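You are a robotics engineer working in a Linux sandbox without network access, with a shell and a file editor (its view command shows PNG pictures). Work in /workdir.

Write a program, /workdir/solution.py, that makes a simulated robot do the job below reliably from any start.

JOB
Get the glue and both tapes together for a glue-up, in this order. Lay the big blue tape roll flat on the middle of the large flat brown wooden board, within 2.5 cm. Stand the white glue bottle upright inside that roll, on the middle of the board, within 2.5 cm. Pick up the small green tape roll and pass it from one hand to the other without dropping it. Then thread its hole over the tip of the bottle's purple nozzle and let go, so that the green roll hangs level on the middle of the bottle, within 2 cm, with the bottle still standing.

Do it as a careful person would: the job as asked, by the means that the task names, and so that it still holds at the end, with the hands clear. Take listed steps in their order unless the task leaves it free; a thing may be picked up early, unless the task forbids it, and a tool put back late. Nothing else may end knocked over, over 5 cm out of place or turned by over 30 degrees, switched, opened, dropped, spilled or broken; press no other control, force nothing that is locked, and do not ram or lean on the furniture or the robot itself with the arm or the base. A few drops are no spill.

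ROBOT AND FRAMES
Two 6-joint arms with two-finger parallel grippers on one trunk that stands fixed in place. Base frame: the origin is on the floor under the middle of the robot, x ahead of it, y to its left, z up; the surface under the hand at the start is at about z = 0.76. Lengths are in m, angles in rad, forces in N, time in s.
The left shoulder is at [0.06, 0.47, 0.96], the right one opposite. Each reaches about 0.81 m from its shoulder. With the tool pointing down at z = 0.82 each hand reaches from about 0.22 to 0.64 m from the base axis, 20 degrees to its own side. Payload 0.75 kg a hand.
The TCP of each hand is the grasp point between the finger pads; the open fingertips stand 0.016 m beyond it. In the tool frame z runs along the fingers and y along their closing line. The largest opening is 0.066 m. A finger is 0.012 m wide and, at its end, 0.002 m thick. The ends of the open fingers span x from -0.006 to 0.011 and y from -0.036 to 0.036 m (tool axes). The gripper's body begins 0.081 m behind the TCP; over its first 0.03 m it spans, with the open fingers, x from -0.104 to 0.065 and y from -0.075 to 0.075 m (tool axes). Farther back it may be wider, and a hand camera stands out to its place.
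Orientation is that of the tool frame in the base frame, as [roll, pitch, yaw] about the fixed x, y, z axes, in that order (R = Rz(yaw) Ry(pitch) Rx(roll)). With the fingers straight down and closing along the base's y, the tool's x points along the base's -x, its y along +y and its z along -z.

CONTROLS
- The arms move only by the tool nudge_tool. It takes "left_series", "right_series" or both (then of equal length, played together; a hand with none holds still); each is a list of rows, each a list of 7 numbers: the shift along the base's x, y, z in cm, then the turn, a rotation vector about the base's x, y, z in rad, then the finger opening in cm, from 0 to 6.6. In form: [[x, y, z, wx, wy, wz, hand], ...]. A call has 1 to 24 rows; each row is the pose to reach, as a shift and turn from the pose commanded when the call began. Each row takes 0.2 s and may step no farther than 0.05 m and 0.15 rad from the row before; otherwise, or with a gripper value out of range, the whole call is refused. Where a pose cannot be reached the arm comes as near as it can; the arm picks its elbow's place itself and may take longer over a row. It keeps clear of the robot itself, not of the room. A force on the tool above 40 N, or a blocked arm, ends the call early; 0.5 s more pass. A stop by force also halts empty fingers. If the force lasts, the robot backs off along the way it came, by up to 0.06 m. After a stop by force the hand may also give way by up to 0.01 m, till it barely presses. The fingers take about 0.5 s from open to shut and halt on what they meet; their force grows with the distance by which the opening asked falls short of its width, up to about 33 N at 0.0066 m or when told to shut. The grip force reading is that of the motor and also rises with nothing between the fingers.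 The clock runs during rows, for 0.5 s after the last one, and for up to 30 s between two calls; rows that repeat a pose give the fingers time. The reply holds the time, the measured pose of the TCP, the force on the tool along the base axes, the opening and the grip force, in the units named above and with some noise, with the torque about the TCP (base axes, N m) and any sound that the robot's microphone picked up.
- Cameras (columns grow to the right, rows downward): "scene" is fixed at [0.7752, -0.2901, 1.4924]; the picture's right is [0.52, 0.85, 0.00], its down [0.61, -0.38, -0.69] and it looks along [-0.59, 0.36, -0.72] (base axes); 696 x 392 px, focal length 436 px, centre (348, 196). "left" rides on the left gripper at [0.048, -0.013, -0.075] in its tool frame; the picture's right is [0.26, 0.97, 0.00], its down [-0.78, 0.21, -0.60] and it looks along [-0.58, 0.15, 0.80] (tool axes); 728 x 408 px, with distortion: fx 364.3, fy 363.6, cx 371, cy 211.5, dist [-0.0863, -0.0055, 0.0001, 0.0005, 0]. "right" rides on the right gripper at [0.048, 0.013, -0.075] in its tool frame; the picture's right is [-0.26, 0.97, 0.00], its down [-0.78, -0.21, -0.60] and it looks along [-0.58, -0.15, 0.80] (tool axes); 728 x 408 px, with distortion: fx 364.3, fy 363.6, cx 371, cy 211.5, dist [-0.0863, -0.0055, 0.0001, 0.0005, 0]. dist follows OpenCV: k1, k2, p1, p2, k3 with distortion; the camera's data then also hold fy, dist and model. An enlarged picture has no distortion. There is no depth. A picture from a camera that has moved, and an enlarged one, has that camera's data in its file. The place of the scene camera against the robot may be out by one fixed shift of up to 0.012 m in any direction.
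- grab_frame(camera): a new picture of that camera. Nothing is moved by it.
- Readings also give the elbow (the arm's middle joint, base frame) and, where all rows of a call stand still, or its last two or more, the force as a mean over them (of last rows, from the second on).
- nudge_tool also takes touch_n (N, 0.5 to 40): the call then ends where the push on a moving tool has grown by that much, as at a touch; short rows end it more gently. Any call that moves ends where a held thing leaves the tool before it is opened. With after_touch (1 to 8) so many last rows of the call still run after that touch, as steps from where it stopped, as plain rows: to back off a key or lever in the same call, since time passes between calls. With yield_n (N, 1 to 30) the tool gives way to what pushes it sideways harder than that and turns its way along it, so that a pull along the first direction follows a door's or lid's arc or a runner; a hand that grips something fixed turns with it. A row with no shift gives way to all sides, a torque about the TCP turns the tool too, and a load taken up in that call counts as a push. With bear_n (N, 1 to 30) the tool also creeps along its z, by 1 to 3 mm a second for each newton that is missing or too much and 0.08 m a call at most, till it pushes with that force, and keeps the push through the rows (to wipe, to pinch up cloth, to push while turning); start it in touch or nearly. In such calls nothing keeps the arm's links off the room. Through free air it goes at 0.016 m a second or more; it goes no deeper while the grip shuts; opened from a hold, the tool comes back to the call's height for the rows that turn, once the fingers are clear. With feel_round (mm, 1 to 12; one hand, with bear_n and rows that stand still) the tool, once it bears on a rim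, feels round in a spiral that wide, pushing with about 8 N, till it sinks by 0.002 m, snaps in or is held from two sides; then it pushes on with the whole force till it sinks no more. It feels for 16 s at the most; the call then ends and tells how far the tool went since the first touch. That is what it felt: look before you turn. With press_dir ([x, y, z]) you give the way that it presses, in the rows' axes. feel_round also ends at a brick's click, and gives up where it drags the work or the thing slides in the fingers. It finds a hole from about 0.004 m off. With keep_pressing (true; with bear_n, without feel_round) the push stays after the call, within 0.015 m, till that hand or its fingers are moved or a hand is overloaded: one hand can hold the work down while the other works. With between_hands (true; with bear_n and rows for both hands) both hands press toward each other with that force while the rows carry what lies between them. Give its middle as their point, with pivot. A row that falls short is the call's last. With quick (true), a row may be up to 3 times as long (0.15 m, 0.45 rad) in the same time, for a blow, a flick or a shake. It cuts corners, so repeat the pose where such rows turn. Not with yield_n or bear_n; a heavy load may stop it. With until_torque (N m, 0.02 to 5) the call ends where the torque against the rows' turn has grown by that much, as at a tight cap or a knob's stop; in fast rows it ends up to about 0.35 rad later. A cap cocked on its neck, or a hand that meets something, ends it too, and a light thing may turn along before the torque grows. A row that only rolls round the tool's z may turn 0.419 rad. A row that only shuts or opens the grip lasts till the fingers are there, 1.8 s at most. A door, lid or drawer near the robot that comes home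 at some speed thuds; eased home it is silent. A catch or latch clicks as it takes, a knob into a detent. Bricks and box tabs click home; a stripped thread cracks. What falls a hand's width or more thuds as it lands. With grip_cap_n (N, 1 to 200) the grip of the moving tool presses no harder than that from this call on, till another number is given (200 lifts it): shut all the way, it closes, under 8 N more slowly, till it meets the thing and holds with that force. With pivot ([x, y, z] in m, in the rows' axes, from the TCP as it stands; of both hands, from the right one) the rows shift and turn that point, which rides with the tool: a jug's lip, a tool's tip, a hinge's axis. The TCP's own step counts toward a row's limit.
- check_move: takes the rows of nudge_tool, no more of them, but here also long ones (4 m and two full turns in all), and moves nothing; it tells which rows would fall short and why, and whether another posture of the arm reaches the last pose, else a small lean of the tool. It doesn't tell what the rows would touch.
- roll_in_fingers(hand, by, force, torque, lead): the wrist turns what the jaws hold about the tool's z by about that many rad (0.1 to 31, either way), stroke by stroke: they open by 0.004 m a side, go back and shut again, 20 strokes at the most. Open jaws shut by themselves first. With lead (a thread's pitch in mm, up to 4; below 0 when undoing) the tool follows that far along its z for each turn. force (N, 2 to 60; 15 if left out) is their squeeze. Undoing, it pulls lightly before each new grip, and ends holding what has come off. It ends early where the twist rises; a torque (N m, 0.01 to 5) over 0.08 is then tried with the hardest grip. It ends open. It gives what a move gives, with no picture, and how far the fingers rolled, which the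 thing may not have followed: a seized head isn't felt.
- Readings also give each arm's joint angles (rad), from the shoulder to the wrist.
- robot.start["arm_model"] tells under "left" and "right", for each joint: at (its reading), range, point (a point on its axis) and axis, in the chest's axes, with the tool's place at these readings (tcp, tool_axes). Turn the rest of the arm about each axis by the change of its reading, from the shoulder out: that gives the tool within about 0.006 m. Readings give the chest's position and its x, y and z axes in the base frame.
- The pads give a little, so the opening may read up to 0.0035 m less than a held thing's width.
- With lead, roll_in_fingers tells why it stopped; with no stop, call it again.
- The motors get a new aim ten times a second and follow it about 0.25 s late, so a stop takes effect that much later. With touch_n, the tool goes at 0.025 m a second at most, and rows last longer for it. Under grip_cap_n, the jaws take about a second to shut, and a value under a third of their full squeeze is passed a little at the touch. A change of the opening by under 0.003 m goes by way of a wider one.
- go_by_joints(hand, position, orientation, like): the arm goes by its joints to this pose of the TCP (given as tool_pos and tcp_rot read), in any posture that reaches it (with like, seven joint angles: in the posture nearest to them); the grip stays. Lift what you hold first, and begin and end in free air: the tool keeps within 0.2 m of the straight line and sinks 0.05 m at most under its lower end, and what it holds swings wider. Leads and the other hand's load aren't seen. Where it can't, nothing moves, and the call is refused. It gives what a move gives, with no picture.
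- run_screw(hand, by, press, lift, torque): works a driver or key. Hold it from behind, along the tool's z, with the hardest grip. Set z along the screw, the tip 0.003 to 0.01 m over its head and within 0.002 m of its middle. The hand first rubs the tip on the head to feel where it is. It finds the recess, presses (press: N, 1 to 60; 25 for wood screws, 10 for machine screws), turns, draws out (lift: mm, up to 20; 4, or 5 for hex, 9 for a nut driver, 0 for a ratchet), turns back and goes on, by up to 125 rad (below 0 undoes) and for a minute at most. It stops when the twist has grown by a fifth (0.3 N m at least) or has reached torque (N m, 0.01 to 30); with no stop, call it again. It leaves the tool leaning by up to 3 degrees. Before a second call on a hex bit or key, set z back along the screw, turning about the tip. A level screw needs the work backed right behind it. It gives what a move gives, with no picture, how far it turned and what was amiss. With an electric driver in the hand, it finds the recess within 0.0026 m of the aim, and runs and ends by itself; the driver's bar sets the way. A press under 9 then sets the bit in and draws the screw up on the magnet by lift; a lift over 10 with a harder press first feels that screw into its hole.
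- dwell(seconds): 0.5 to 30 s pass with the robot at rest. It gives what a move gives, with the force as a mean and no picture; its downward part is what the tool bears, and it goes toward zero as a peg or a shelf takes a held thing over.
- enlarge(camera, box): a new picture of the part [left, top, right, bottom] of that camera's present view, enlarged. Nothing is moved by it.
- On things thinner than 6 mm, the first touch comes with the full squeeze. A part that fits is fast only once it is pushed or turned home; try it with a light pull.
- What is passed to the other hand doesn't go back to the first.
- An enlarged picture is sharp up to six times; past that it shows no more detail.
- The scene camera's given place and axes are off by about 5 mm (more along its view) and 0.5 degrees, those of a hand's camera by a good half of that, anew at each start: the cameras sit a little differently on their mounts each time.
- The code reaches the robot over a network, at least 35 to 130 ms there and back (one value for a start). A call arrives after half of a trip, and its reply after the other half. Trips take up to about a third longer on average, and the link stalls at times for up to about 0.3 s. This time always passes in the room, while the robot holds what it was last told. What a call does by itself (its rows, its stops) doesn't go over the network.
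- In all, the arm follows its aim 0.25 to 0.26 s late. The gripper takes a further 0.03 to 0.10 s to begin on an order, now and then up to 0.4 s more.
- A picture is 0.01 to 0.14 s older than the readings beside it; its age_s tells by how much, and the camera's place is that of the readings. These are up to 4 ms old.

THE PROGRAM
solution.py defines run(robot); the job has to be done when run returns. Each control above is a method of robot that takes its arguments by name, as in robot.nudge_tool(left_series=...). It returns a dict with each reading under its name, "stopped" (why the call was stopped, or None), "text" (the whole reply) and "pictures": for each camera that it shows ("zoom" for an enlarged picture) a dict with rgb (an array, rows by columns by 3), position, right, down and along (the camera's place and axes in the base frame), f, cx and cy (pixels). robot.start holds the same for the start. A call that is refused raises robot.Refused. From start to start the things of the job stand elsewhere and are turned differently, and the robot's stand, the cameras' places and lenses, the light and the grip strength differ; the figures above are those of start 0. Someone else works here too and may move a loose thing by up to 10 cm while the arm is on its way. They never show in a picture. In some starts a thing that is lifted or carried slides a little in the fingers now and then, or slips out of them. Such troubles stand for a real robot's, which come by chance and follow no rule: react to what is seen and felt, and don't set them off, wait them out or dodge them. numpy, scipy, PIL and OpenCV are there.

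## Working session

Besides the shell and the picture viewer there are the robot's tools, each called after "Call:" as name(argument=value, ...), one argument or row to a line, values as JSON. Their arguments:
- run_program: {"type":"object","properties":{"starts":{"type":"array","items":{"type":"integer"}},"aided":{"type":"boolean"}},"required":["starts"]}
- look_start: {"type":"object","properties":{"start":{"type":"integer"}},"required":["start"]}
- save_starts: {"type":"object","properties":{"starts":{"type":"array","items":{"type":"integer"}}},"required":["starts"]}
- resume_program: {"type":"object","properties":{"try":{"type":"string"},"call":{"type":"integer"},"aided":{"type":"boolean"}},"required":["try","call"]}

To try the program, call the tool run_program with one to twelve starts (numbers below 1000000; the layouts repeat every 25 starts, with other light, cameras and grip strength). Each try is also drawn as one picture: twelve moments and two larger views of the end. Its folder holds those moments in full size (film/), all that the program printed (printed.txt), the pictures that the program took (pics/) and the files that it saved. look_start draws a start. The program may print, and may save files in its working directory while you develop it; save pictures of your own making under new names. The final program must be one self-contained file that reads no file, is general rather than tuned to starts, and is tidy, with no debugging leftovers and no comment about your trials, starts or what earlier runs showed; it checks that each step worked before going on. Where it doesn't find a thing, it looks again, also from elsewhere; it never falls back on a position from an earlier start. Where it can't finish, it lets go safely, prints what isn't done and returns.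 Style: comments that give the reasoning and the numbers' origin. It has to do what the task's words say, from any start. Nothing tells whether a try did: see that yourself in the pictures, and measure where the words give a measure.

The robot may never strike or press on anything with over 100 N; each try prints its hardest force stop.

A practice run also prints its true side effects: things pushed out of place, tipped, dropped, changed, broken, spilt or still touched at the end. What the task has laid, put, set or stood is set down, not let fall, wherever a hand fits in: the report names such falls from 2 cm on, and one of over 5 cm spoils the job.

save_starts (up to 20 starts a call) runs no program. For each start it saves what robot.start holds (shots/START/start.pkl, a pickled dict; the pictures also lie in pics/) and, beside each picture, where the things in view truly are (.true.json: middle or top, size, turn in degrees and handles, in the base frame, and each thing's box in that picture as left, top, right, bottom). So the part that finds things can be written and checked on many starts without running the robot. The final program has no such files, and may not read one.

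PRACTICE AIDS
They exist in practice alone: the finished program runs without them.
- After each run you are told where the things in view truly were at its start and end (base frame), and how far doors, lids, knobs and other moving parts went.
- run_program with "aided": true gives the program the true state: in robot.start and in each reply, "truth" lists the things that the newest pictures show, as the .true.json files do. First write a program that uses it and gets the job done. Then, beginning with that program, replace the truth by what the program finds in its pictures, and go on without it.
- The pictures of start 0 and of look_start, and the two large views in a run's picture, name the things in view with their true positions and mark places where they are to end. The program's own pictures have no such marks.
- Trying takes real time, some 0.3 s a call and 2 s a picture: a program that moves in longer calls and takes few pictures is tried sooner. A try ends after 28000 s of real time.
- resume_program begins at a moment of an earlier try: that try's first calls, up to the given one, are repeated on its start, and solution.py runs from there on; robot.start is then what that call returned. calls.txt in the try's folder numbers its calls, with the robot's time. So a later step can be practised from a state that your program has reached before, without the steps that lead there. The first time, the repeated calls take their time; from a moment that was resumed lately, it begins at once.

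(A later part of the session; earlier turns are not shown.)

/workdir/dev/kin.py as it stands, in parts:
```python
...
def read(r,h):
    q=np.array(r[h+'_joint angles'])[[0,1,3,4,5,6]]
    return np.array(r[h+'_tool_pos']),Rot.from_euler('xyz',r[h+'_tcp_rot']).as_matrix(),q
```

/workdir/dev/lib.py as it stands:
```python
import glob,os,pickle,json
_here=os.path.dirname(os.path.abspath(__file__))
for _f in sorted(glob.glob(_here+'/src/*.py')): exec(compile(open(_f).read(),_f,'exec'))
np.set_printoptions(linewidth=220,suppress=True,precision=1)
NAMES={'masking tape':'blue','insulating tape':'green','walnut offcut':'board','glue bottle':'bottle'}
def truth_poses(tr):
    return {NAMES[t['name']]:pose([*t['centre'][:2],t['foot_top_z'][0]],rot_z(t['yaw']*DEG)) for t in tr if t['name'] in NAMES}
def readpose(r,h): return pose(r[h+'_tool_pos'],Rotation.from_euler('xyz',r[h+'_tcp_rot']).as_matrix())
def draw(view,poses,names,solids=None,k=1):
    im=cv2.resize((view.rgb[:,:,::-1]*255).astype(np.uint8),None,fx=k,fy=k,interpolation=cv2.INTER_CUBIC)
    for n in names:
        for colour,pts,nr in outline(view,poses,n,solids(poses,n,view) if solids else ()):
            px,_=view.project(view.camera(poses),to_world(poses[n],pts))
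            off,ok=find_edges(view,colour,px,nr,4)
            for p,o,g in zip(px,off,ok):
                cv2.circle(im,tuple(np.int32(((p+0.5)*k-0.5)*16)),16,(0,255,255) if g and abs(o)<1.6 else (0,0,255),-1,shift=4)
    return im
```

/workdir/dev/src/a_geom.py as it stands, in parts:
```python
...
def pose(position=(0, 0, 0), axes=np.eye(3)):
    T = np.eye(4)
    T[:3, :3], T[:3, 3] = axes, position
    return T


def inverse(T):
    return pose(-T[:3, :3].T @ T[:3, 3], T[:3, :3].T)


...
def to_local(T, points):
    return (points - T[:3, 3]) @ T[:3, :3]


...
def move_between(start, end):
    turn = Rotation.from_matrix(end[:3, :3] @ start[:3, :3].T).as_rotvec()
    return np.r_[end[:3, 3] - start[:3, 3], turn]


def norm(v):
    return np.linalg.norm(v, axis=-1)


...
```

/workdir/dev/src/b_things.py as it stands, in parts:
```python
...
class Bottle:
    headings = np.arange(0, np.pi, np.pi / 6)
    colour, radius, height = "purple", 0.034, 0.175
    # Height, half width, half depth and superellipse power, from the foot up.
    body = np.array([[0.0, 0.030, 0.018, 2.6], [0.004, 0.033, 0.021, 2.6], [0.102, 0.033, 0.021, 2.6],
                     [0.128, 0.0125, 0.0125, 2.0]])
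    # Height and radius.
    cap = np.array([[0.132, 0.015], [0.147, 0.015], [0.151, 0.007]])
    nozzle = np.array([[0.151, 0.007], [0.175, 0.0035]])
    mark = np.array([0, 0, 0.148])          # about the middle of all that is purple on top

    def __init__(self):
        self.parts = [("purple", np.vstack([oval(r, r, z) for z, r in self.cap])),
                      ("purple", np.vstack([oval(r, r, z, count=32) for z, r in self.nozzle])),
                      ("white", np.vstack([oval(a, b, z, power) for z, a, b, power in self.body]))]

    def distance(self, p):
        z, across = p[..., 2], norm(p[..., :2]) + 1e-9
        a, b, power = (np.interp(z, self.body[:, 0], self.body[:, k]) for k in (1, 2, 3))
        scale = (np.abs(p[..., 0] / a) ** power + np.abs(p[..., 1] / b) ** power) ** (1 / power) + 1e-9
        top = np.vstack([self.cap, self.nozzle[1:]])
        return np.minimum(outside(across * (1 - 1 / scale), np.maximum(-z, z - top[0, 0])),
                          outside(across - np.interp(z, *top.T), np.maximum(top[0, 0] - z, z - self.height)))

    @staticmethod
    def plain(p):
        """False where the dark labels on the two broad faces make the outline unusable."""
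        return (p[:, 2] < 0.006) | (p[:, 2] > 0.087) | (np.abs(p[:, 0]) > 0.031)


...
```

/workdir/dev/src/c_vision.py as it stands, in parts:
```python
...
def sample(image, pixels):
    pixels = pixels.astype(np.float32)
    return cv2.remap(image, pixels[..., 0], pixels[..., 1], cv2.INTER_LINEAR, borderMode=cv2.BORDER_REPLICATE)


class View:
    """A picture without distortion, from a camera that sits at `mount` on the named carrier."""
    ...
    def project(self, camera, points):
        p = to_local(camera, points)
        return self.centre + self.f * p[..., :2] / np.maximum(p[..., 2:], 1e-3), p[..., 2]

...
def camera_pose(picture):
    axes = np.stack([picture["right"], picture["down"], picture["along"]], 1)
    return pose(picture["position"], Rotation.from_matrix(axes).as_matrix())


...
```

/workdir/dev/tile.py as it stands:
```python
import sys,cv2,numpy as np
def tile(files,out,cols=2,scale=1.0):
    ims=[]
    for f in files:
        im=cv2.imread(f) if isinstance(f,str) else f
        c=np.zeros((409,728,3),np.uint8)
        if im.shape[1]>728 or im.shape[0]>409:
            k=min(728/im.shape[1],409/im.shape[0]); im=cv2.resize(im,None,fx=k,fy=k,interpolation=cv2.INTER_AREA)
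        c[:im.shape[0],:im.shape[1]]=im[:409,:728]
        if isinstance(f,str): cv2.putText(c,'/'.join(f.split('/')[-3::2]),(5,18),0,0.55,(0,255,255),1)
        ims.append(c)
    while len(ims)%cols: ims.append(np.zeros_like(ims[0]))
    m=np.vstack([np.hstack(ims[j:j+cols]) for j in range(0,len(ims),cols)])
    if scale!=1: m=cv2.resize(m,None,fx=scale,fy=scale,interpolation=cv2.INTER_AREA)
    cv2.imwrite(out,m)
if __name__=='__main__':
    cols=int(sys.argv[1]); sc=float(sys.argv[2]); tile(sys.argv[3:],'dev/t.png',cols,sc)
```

View /workdir/dev/t2.png

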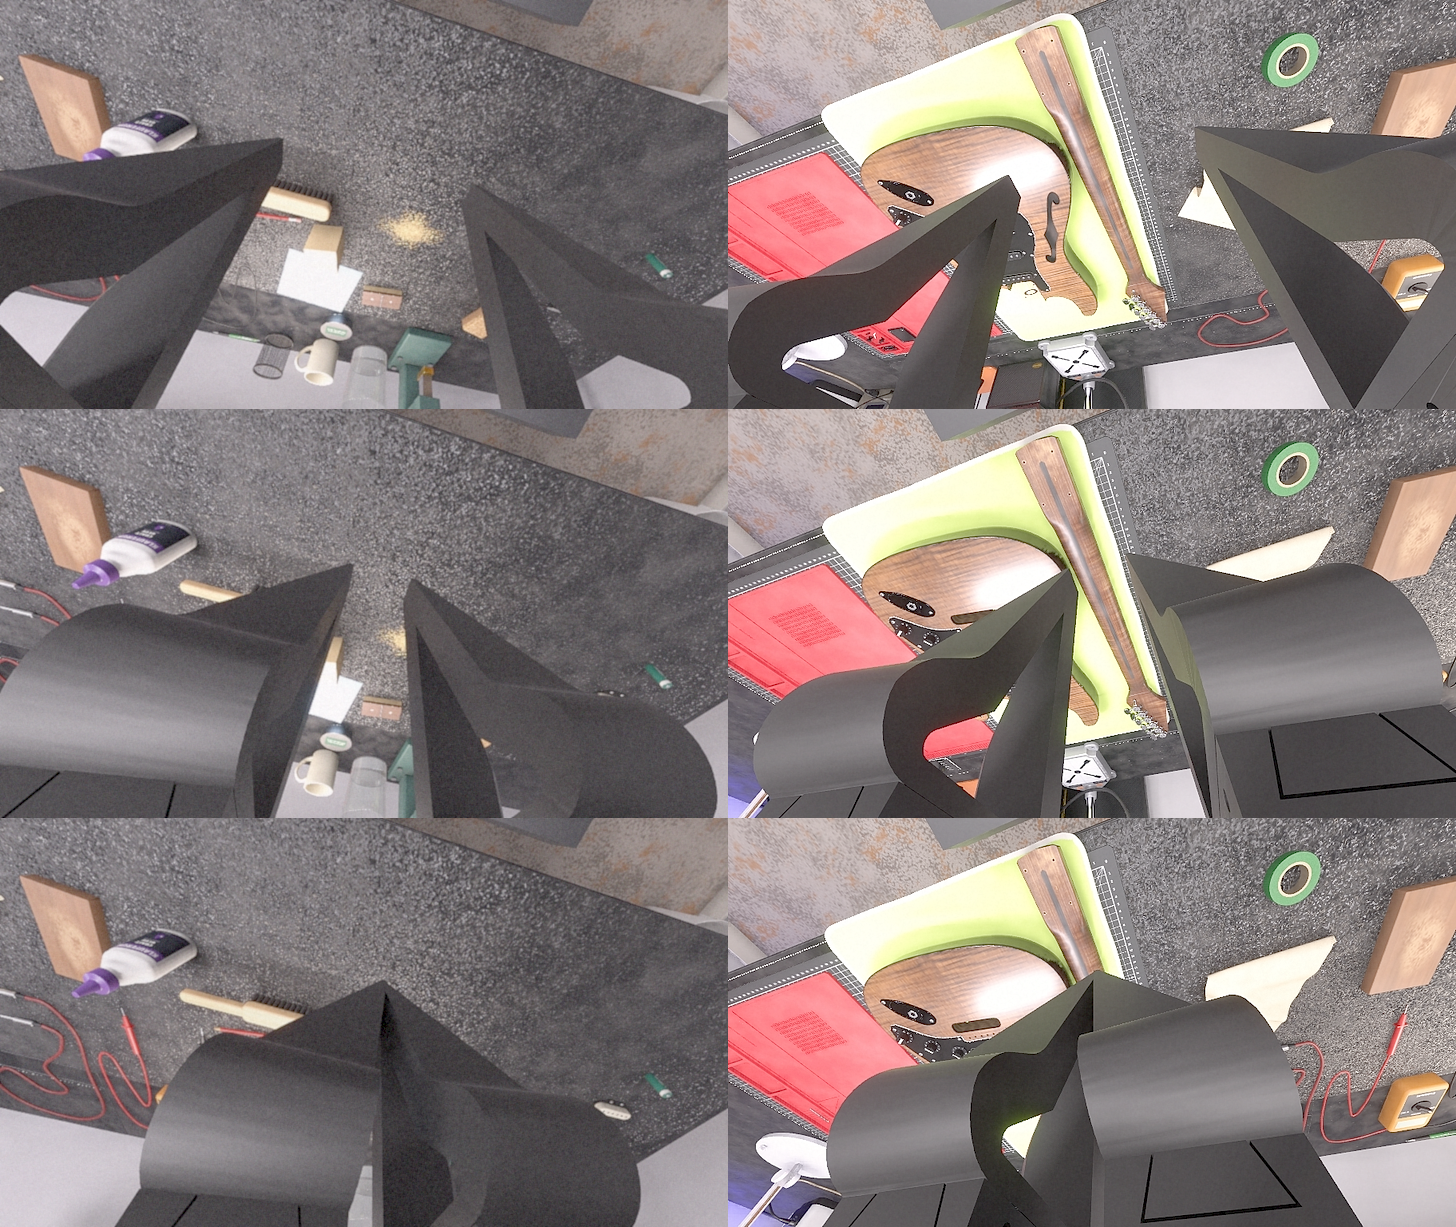

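```bash
cd /workdir; cat > dev/an8.py <<'E'
import sys; sys.path.insert(0,'dev')
from lib import *
from scipy.optimize import least_squares
np.set_printoptions(precision=2)
S=[pickle.load(open(f'shots/{i}/start.pkl','rb')) for i in range(40)]
MT={}
for h in HANDS:
    M=[inverse(readpose(s,h))@camera_pose(s['pictures'][h]) for s in S]
    MT[h]=pose(np.mean([m[:3,3] for m in M],0),Rotation.from_matrix([m[:3,:3] for m in M]).mean().as_matrix())
    print(h,MT[h][:3,3]*1000,np.array([move_between(MT[h],m) for m in M]).std(0)*1000, Rotation.from_matrix(MT[h][:3,:3]).as_rotvec().round(4).tolist())
print('q noise',np.std([np.array(s['left_joint angles'])-s['arm_model']['left']['at'] for s in S],0)*1000)
pickle.dump(MT,open('dev/mounts.pkl','wb'))
M=MT['left']; f=282.8; c=np.array([381.2,215.2])
def ray(u,v): return M[:3,:3]@np.r_[(np.array([u,v])-c)/f,1]
def tri(a,wa,b,wb,side):
    # two views of one finger point; finger frame origin on inner face
    A=[];B=[]
    for px,w in ((a,wa),(b,wb)):
        d=ray(*px); d/=norm(d); o=M[:3,3]-[0,side*w/2,0]; P=np.eye(3)-np.outer(d,d); A.append(P); B.append(P@o)
    return np.linalg.lstsq(np.vstack(A),np.hstack(B),rcond=None)[0]*1000
print(tri((282,138),.066,(350,156),.02,-1),tri((282,170),.066,(346,186),.02,-1),tri((472,184),.066,(412,169),.02,1),tri((462,208),.066,(404,197),.02,1),'knee',tri((595,285),.066,(522,272),.02,1))
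def onplane(px,y): d=ray(*px); return (M[:3,3]+d*(y-M[1,3])/d[1])*1000
for px,y in [((282,138),-.033),((282,170),-.033),((165,408),-.033),((472,184),.033),((462,208),.033),((500,408),.033),((418,408),.01),((487,220),.033),((585,408),.033)]: print(px,onplane(px,y))
# mean picture of the open fingers
def undist(p):
    K=np.array([[p['f'],0,p['cx']-.5],[0,p['fy'],p['cy']-.5],[0,0,1]]); K2=np.array([[f,0,c[0]-.5],[0,f,c[1]-.5],[0,0,1]])
    return cv2.undistort(p['rgb'],K,np.array(p['dist']),None,K2)
cv2.imwrite('dev/t2.png',np.hstack([np.uint8(255*(np.median([undist(s['pictures'][h]) for s in S],0)[:,:,::-1]/255)**0.7) for h in HANDS]))
E
python3 dev/an8.py
```

```text
left [ 48.17 -12.72 -75.14] [0.55 0.57 0.18 0.94 1.29 1.04] [-0.5437, -0.4182, 1.2646]
right [ 48.26  12.72 -74.33] [0.83 0.76 0.17 0.95 1.38 1.12] [-0.4482, -0.5821, 1.7595]
q noise [0.56 0.65 0.05 0.54 0.63 0.53 0.6 ]
[ 5.41 -2.41 15.12] [-6.07 -1.55 14.16] [ 6.22 -0.44 14.16] [-4.27 -0.05 12.77] knee [  2.34  28.58 -23.15]
(282, 138) [ 10.15 -33.     5.65]
(282, 170) [ -2.   -33.     7.97]
(165, 408) [-10.91 -33.   -57.14]
(472, 184) [ 5.74 33.   14.99]
(462, 208) [-4.02 33.   13.1 ]
(500, 408) [-17.15  33.   -49.23]
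(418, 408) [-10.07  10.   -53.63]
(487, 220) [ 4.56 33.   -5.18]
(585, 408) [  5.59  33.   -56.85]
```

View /workdir/dev/t2.png

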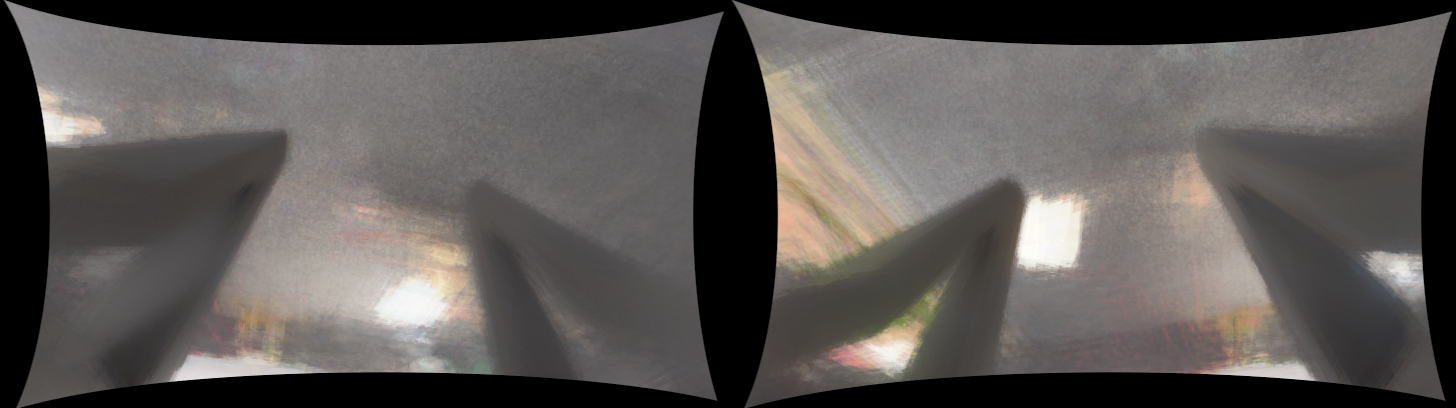

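```bash
cd /workdir; python3 - <<'E'
s=open('dev/src/b_things.py').read()
a=s.index("    headings = np.arange(0, np.pi, np.pi / 6)"); b=s.index("    mark = np.array([0, 0, 0.148])")
s=s[:a]+'''    headings = np.arange(0, np.pi, np.pi / 6)
    colour, radius, height = "purple", 0.034, 0.174
    # Height, half width, half depth and superellipse power, from the foot up.
    body = np.array([[0.0, 0.0297, 0.0160, 2.56], [0.0045, 0.0331, 0.0211, 2.56], [0.0912, 0.0331, 0.0211, 2.56],
                     [0.0985, 0.0317, 0.0201, 2.6], [0.128, 0.0122, 0.0122, 2.0]])
    # Height and radius.
    cap = np.array([[0.1322, 0.0146], [0.1469, 0.0146], [0.1515, 0.0073]])
    nozzle = np.array([[0.1515, 0.0073], [0.174, 0.0033]])
'''+s[b:]
open('dev/src/b_things.py','w').write(s)
E
cat > dev/an9.py <<'E'
import sys; sys.path.insert(0,'dev')
from lib import *
from tile import tile
np.set_printoptions(precision=1)
S=[pickle.load(open(f'shots/{i}/start.pkl','rb')) for i in range(40)]; MT=pickle.load(open('dev/mounts.pkl','rb'))
f=282.8; c=np.array([381.2,215.2])
def undist(p):
    K=np.array([[p['f'],0,p['cx']-.5],[0,p['fy'],p['cy']-.5],[0,0,1]]); K2=np.array([[f,0,c[0]-.5],[0,f,c[1]-.5],[0,0,1]])
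    return dict(rgb=cv2.undistort(p['rgb'],K,np.array(p['dist']),None,K2),f=f,cx=c[0],cy=c[1])
V=[(h,View(undist(s['pictures'][h]),h,MT[h])) for s in S for h in HANDS]
Z=[]
for r in ['runs/006_start4','runs/006_start11','runs/005_start0']:
    for e in pickle.load(open(r+'/log.pkl','rb')):
        if e['kind']=='shot' and e['hand']!='scene' and e['state'][e['hand']+'_width']>0.065 and e['r']['pictures']['zoom']['f']<290: Z.append((r,e['hand'],View(e['r']['pictures']['zoom'],e['hand'],MT[e['hand']])))
M=MT['left']
def ray(u,v): return M[:3,:3]@np.r_[(np.array([u,v])-c)/f,1]
def ony(px,y): d=ray(*px); return M[:3,3]+d*(y-M[1,3])/d[1]
def onz(px,z): d=ray(*px); return M[:3,3]+d*(z-M[2,3])/d[2]
# segments run so that the finger lies on their right in the left picture
seg=np.array([[onz((110,146),-0.022),onz((278,130),0.0152)],[onz((286,135),0.016),onz((285,156),0.016)],[ony((281,168),-.033),ony((185,350),-.033)],
  [ony((493,350),.033),ony((468,212),.033)],[onz((469,198),0.016),onz((476,183),0.016)],[onz((486,180),0.015),onz((585,255),-0.012)]])
def pts(h,seg):
    t=np.linspace(0,1,20)[None,:,None]; P=seg[:,:1]+t*(seg[:,1:]-seg[:,:1])
    return P*[1,1 if h=='left' else -1,1]
def score(h,v,seg,T,blur):
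    P=pts(h,seg); px,_=v.project(v.mount,P); d=px[:,-1]-px[:,0]; n=np.stack([d[:,1],-d[:,0]],1)/norm(d)[:,None]*(1 if h=='left' else -1)
    g=np.log(cv2.GaussianBlur(v.rgb.mean(2),(0,0),blur)+0.08); gx=cv2.Sobel(g,-1,1,0)/8; gy=cv2.Sobel(g,-1,0,1)/8; out=[]
    for k in range(len(P)):
        q,_=v.project(v.mount,P[k][None]-T[:,None]); out.append(np.tanh(sample(gx*np.float32(n[k,0])+gy*np.float32(n[k,1]),q)*blur*6).mean(1))
    return np.array(out),n
W=np.array([1,.5,1,1,.5,1])
def grid(a,s): return np.array(list(itertools.product(np.arange(-a,a+s/2,s),repeat=3)))*1e-3
def find(h,vs,seg,ab=False):
    t=np.zeros(3)
    for G,b in ((grid(10,1),2.5),(grid(1.25,0.25),1.2)):
        s=sum(W@(np.abs if ab else np.array)(score(h,v,seg,t+G,b)[0]) for v in vs); t=t+G[s.argmax()]
    return t,s.max()/len(vs)
for it in range(3):
    T=[find(h,[v],seg) for h,v in V]; ts=np.array([t*[1,1 if h=='left' else -1,1] for (t,s),(h,v) in zip(T,V)]); good=np.array([s for t,s in T])>1.5
    print('mean',ts[good].mean(0)*1000,'sd',ts[good].std(0)*1000,'max',np.abs(ts[good]).max(0)*1000,good.sum(),np.percentile([s for t,s in T],[0,10,50]))
    _,n=score('left',V[0][1],seg,np.zeros((1,3)),1); new=seg.copy()
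    for k in range(6):
        dirs=[M[:3,:2]@n[k]*to_local(M,seg[k,j])[2]/f for j in (0,1)]; best=None
        offs=np.arange(-3,3.1,0.75)
        for a in offs:
            for b in offs:
                s2=seg[k:k+1]+np.array([a*dirs[0],b*dirs[1]]); tot=0
                for (h,v),(t,s) in zip(V,T):
                    if s>1.5:
                        if not hasattr(v,'g'):
                            g=np.log(cv2.GaussianBlur(v.rgb.mean(2),(0,0),1.2)+0.08); v.g=np.dstack([cv2.Sobel(g,-1,1,0)/8,cv2.Sobel(g,-1,0,1)/8])
                        px,_=v.project(v.mount,pts(h,s2)-t); d=px[0,-1]-px[0,0]; nn=np.array([d[1],-d[0]])/norm(d)*(1 if h=='left' else -1)
                        tot+=np.tanh(sample(v.g,px)[0]@nn*7).mean()
                if best is None or tot>best[0]: best=(tot,a,b,s2[0])
        new[k]=best[3]; print('   ',k,'%.2f'%(best[0]/good.sum()),best[1:3],end='')
    print(); seg=new-ts[good].mean(0)
print(np.round(seg*1000,1).tolist())
for r in ['runs/006_start4','runs/006_start11','runs/005_start0']:
    for h in HANDS:
        vs=[v for a,b,v in Z if a==r and b==h][:8]; st=int(r.split('start')[1])
        print(r,h,'plain',find(h,[V[2*st+(h=='right')][1]],seg)[0]*1000,'all',find(h,vs,seg,True)[0]*1000,[ (find(h,[v],seg,True)[0]*1000).tolist() for v in vs[:5]])
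E
python3 dev/an9.py
```

```text
mean [ 0.1 -0.3 -2.5] sd [2.5 1.6 2.7] max [6.  4.  8.2] 80 [2.2 2.4 2.7]
    0 0.69 (np.float64(0.75), np.float64(-1.5))    1 0.59 (np.float64(0.75), np.float64(0.75))    2 0.70 (np.float64(0.0), np.float64(-0.75))    3 0.73 (np.float64(-1.5), np.float64(0.75))    4 0.54 (np.float64(1.5), np.float64(1.5))    5 0.21 (np.float64(0.0), np.float64(3.0))
mean [-0.  0.  0.] sd [2.6 1.6 2.7] max [6.  3.8 5.8] 80 [2.5 2.6 2.9]
    0 0.69 (np.float64(0.0), np.float64(0.0))    1 0.58 (np.float64(0.0), np.float64(0.0))    2 0.70 (np.float64(0.0), np.float64(0.0))    3 0.74 (np.float64(0.0), np.float64(0.0))    4 0.57 (np.float64(0.75), np.float64(0.0))    5 0.25 (np.float64(0.0), np.float64(3.0))
mean [-0.  -0.   0.1] sd [2.5 1.6 2.7] max [6.2 3.8 6.2] 80 [2.5 2.6 2.9]
    0 0.69 (np.float64(0.0), np.float64(0.0))    1 0.58 (np.float64(0.0), np.float64(0.0))    2 0.70 (np.float64(0.0), np.float64(0.0))    3 0.74 (np.float64(0.0), np.float64(0.0))    4 0.57 (np.float64(0.0), np.float64(0.0))    5 0.34 (np.float64(-0.75), np.float64(3.0))
[[[12.8, -58.6, -19.5], [7.6, -36.3, 17.4]], [[6.7, -33.8, 18.4], [-1.1, -33.7, 18.4]], [[-0.6, -32.7, 9.0], [-6.1, -32.8, -47.6]], [[-12.8, 33.7, -35.2], [-2.0, 33.1, 10.0]], [[-0.7, 34.6, 18.7], [6.0, 34.5, 18.6]], [[8.3, 37.4, 17.3], [6.2, 65.9, -8.2]]]
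runs/006_start4 left plain [1.8 1.  4.8] all [2.  0.8 3.8] [[2.0, 0.75, 4.0], [2.0, 1.0, 4.0], [1.5, 0.75, 3.2500000000000004], [1.75, 0.75, 3.0], [1.75, 1.0, 4.25]]
runs/006_start4 right plain [-2.   1.8 -0.5] all [-1.8  1.5 -0.8] [[-0.5, 1.25, 5.75], [-1.75, 1.5, -0.75], [-0.5, 1.25, 5.75], [-1.75, 1.5, -0.5], [-1.75, 1.75, -1.0]]
runs/006_start11 left plain [ 0.8 -1.2  1.8] all [ 0.8 -1.5  2. ] [[0.75, -1.5, 2.0], [0.25, -1.5, 0.0], [0.75, -1.5, 2.2500000000000004], [2.0, -1.0, 9.75], [-1.0, 1.25, 9.000000000000002]]
runs/006_start11 right plain [ 0.5 -0.8  2.8] all [ 0.8 -1.   3.3] [[0.75, -1.0, 3.0], [0.75, -1.0, 3.2500000000000004], [0.75, -1.0, 3.0], [0.75, -1.0, 3.0], [0.5, -1.0, 3.75]]
runs/005_start0 left plain [ 3.5  0.8 -6. ] all [ 3.8  0.5 -6.8] [[3.75, 0.5, -6.75], [3.5, 0.75, -6.75], [4.0, 0.75, -7.25], [1.75, 3.0, 2.2500000000000004], [1.75, 3.0, 2.2500000000000004]]
runs/005_start0 right plain [-0.8 -0.5  0.8] all [-0.5 -0.5  0.2] [[-0.5, -0.5, 0.25], [-0.5, -0.5, 0.25], [-0.5, -0.5, 0.75], [-0.5, -0.5, 0.25], [-0.25, -0.75, 0.0]]
```

```bash
cd /workdir && ls dev dev/src runs && cat dev/src/a_geom.py dev/src/b_things.py
```

```text
dev:
an1.py
an2.py
an3.py
an4.py
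an5.py
an6.py
an7.py
an8.py
an9.py
col.py
exp1.py
exp2.py
exp3.py
fit5.pkl
fr.npy
kin.py
lib.py
m0.png
m18.png
m27.png
m36.png
m9.png
mont.py
mounts.pkl
src
summ.py
t.png
t2.png
tile.py

dev/src:
a_geom.py
b_things.py
c_vision.py

runs:
003_start1
004_start1
005_start0
006_start11
006_start4
007_start4
import itertools

import cv2
import numpy as np
from scipy.spatial.transform import Rotation

DEG = np.pi / 180
UP = np.array([0.0, 0.0, 1.0])
HANDS = ("left", "right")
OTHER = {"left": "right", "right": "left"}
BENCH_Z = 0.76          # height of the bench top, from the job's description
OPEN = 0.066            # the largest opening of the fingers


# ---------------------------------------------------------------------------------------------
# Poses are 4 x 4 matrices. A small move is six numbers: a shift and a rotation vector, both in
# base axes, the turn being about the pose's own origin (as in the rows of nudge_tool).
# ---------------------------------------------------------------------------------------------

def rot(vector):
    return Rotation.from_rotvec(vector).as_matrix()


def rot_x(a):
    c, s = np.cos(a), np.sin(a)
    return np.array([[1, 0, 0], [0, c, -s], [0, s, c]])


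def rot_y(a):
    c, s = np.cos(a), np.sin(a)
    return np.array([[c, 0, s], [0, 1, 0], [-s, 0, c]])


def rot_z(a):
    c, s = np.cos(a), np.sin(a)
    return np.array([[c, -s, 0], [s, c, 0], [0, 0, 1]])


def pose(position=(0, 0, 0), axes=np.eye(3)):
    T = np.eye(4)
    T[:3, :3], T[:3, 3] = axes, position
    return T


def inverse(T):
    return pose(-T[:3, :3].T @ T[:3, 3], T[:3, :3].T)


def to_world(T, points):
    return points @ T[:3, :3].T + T[:3, 3]


def to_local(T, points):
    return (points - T[:3, 3]) @ T[:3, :3]


def shifted(T, shift):
    return pose(T[:3, 3] + shift, T[:3, :3])


def moved(T, move):
    return pose(T[:3, 3] + move[:3], rot(move[3:]) @ T[:3, :3])


def move_between(start, end):
    turn = Rotation.from_matrix(end[:3, :3] @ start[:3, :3].T).as_rotvec()
    return np.r_[end[:3, 3] - start[:3, 3], turn]


def norm(v):
    return np.linalg.norm(v, axis=-1)


def heading(v):
    return np.arctan2(v[1], v[0])


def lean(T):
    """The angle between a pose's z axis and the vertical."""
    return np.arccos(np.clip(T[2, 2], -1, 1))


def levelled(T):
    """The pose turned the shortest way so that its z axis points up."""
    axis = np.cross(T[:3, 2], UP)
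    return moved(T, np.r_[0, 0, 0, axis / (norm(axis) + 1e-12) * lean(T)])


def outside(*gaps):
    """Distance to a solid, from the distances beyond its faces that stand at right angles."""
    gaps = np.stack(gaps)
    return np.sqrt((np.maximum(gaps, 0) ** 2).sum(0)) + np.minimum(gaps.max(0), 0)


def box_distance(points, low, high):
    return outside(*np.moveaxis(np.maximum(np.array(low) - points, points - np.array(high)), -1, 0))


def rod_distance(points, a, b, radius):
    along = np.clip((points - a) @ (b - a) / ((b - a) @ (b - a)), 0, 1)
    return norm(points - a - along[..., None] * (b - a)) - radius


def oval(half_x, half_y, z, power=2.0, count=64):
    """Points on a level superellipse (power 2: an ellipse)."""
    a = np.linspace(0, 2 * np.pi, count, endpoint=False)
    radius = (np.abs(np.cos(a)) ** power + np.abs(np.sin(a)) ** power) ** (-1 / power)
    return np.stack([half_x * radius * np.cos(a), half_y * radius * np.sin(a), np.full(count, z)], 1)


# ---------------------------------------------------------------------------------------------
# The things of the job. Each has convex parts of one colour (for its outline in a picture) and
# a distance function (for what it hides and what may touch it). Its origin is the middle of its
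# underside. The sizes were measured on the things themselves.
# ---------------------------------------------------------------------------------------------

class Roll:
    headings = (0.0,)

    def __init__(self, colour, radius, core, hole, height):
        self.colour, self.radius, self.core, self.hole, self.height = colour, radius, core, hole, height
        self.wall = (radius + hole) / 2     # radius of the middle of the wall
        self.mark = np.array([0, 0, height])
        self.parts = [(colour, np.vstack([oval(radius, radius, z) for z in (0, height)]))]

    def distance(self, p):
        return outside(np.abs(norm(p[..., :2]) - self.wall) - (self.radius - self.hole) / 2,
                       np.abs(p[..., 2] - self.height / 2) - self.height / 2)


class Board:
    headings = np.arange(0, np.pi, np.pi / 12)
    colour, radius, height = "wood", 0.092, 0.020
    half = (0.080, 0.045)
    mark = np.array([0, 0, height])
    parts = [("wood", np.array(list(itertools.product((-half[0], half[0]), (-half[1], half[1]), (0, height)))))]

    def distance(self, p):
        return box_distance(p, (-self.half[0], -self.half[1], 0), (*self.half, self.height))


class Bottle:
    headings = np.arange(0, np.pi, np.pi / 6)
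    colour, radius, height = "purple", 0.034, 0.174
    # Height, half width, half depth and superellipse power, from the foot up.
    body = np.array([[0.0, 0.0297, 0.0160, 2.56], [0.0045, 0.0331, 0.0211, 2.56], [0.0912, 0.0331, 0.0211, 2.56],
                     [0.0985, 0.0317, 0.0201, 2.6], [0.128, 0.0122, 0.0122, 2.0]])
    # Height and radius.
    cap = np.array([[0.1322, 0.0146], [0.1469, 0.0146], [0.1515, 0.0073]])
    nozzle = np.array([[0.1515, 0.0073], [0.174, 0.0033]])
    mark = np.array([0, 0, 0.148])          # about the middle of all that is purple on top

    def __init__(self):
        self.parts = [("purple", np.vstack([oval(r, r, z) for z, r in self.cap])),
                      ("purple", np.vstack([oval(r, r, z, count=32) for z, r in self.nozzle])),
                      ("white", np.vstack([oval(a, b, z, power) for z, a, b, power in self.body]))]

    def distance(self, p):
        z, across = p[..., 2], norm(p[..., :2]) + 1e-9
        a, b, power = (np.interp(z, self.body[:, 0], self.body[:, k]) for k in (1, 2, 3))
        scale = (np.abs(p[..., 0] / a) ** power + np.abs(p[..., 1] / b) ** power) ** (1 / power) + 1e-9
        top = np.vstack([self.cap, self.nozzle[1:]])
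        return np.minimum(outside(across * (1 - 1 / scale), np.maximum(-z, z - top[0, 0])),
                          outside(across - np.interp(z, *top.T), np.maximum(top[0, 0] - z, z - self.height)))

    @staticmethod
    def plain(p):
        """False where the dark labels on the two broad faces make the outline unusable."""
        return (p[:, 2] < 0.006) | (p[:, 2] > 0.087) | (np.abs(p[:, 0]) > 0.031)


SHAPES = {"blue": Roll("blue", 0.056, 0.041, 0.038, 0.025),
          "green": Roll("green", 0.031, 0.0203, 0.0175, 0.019),
          "board": Board(), "bottle": Bottle()}
```

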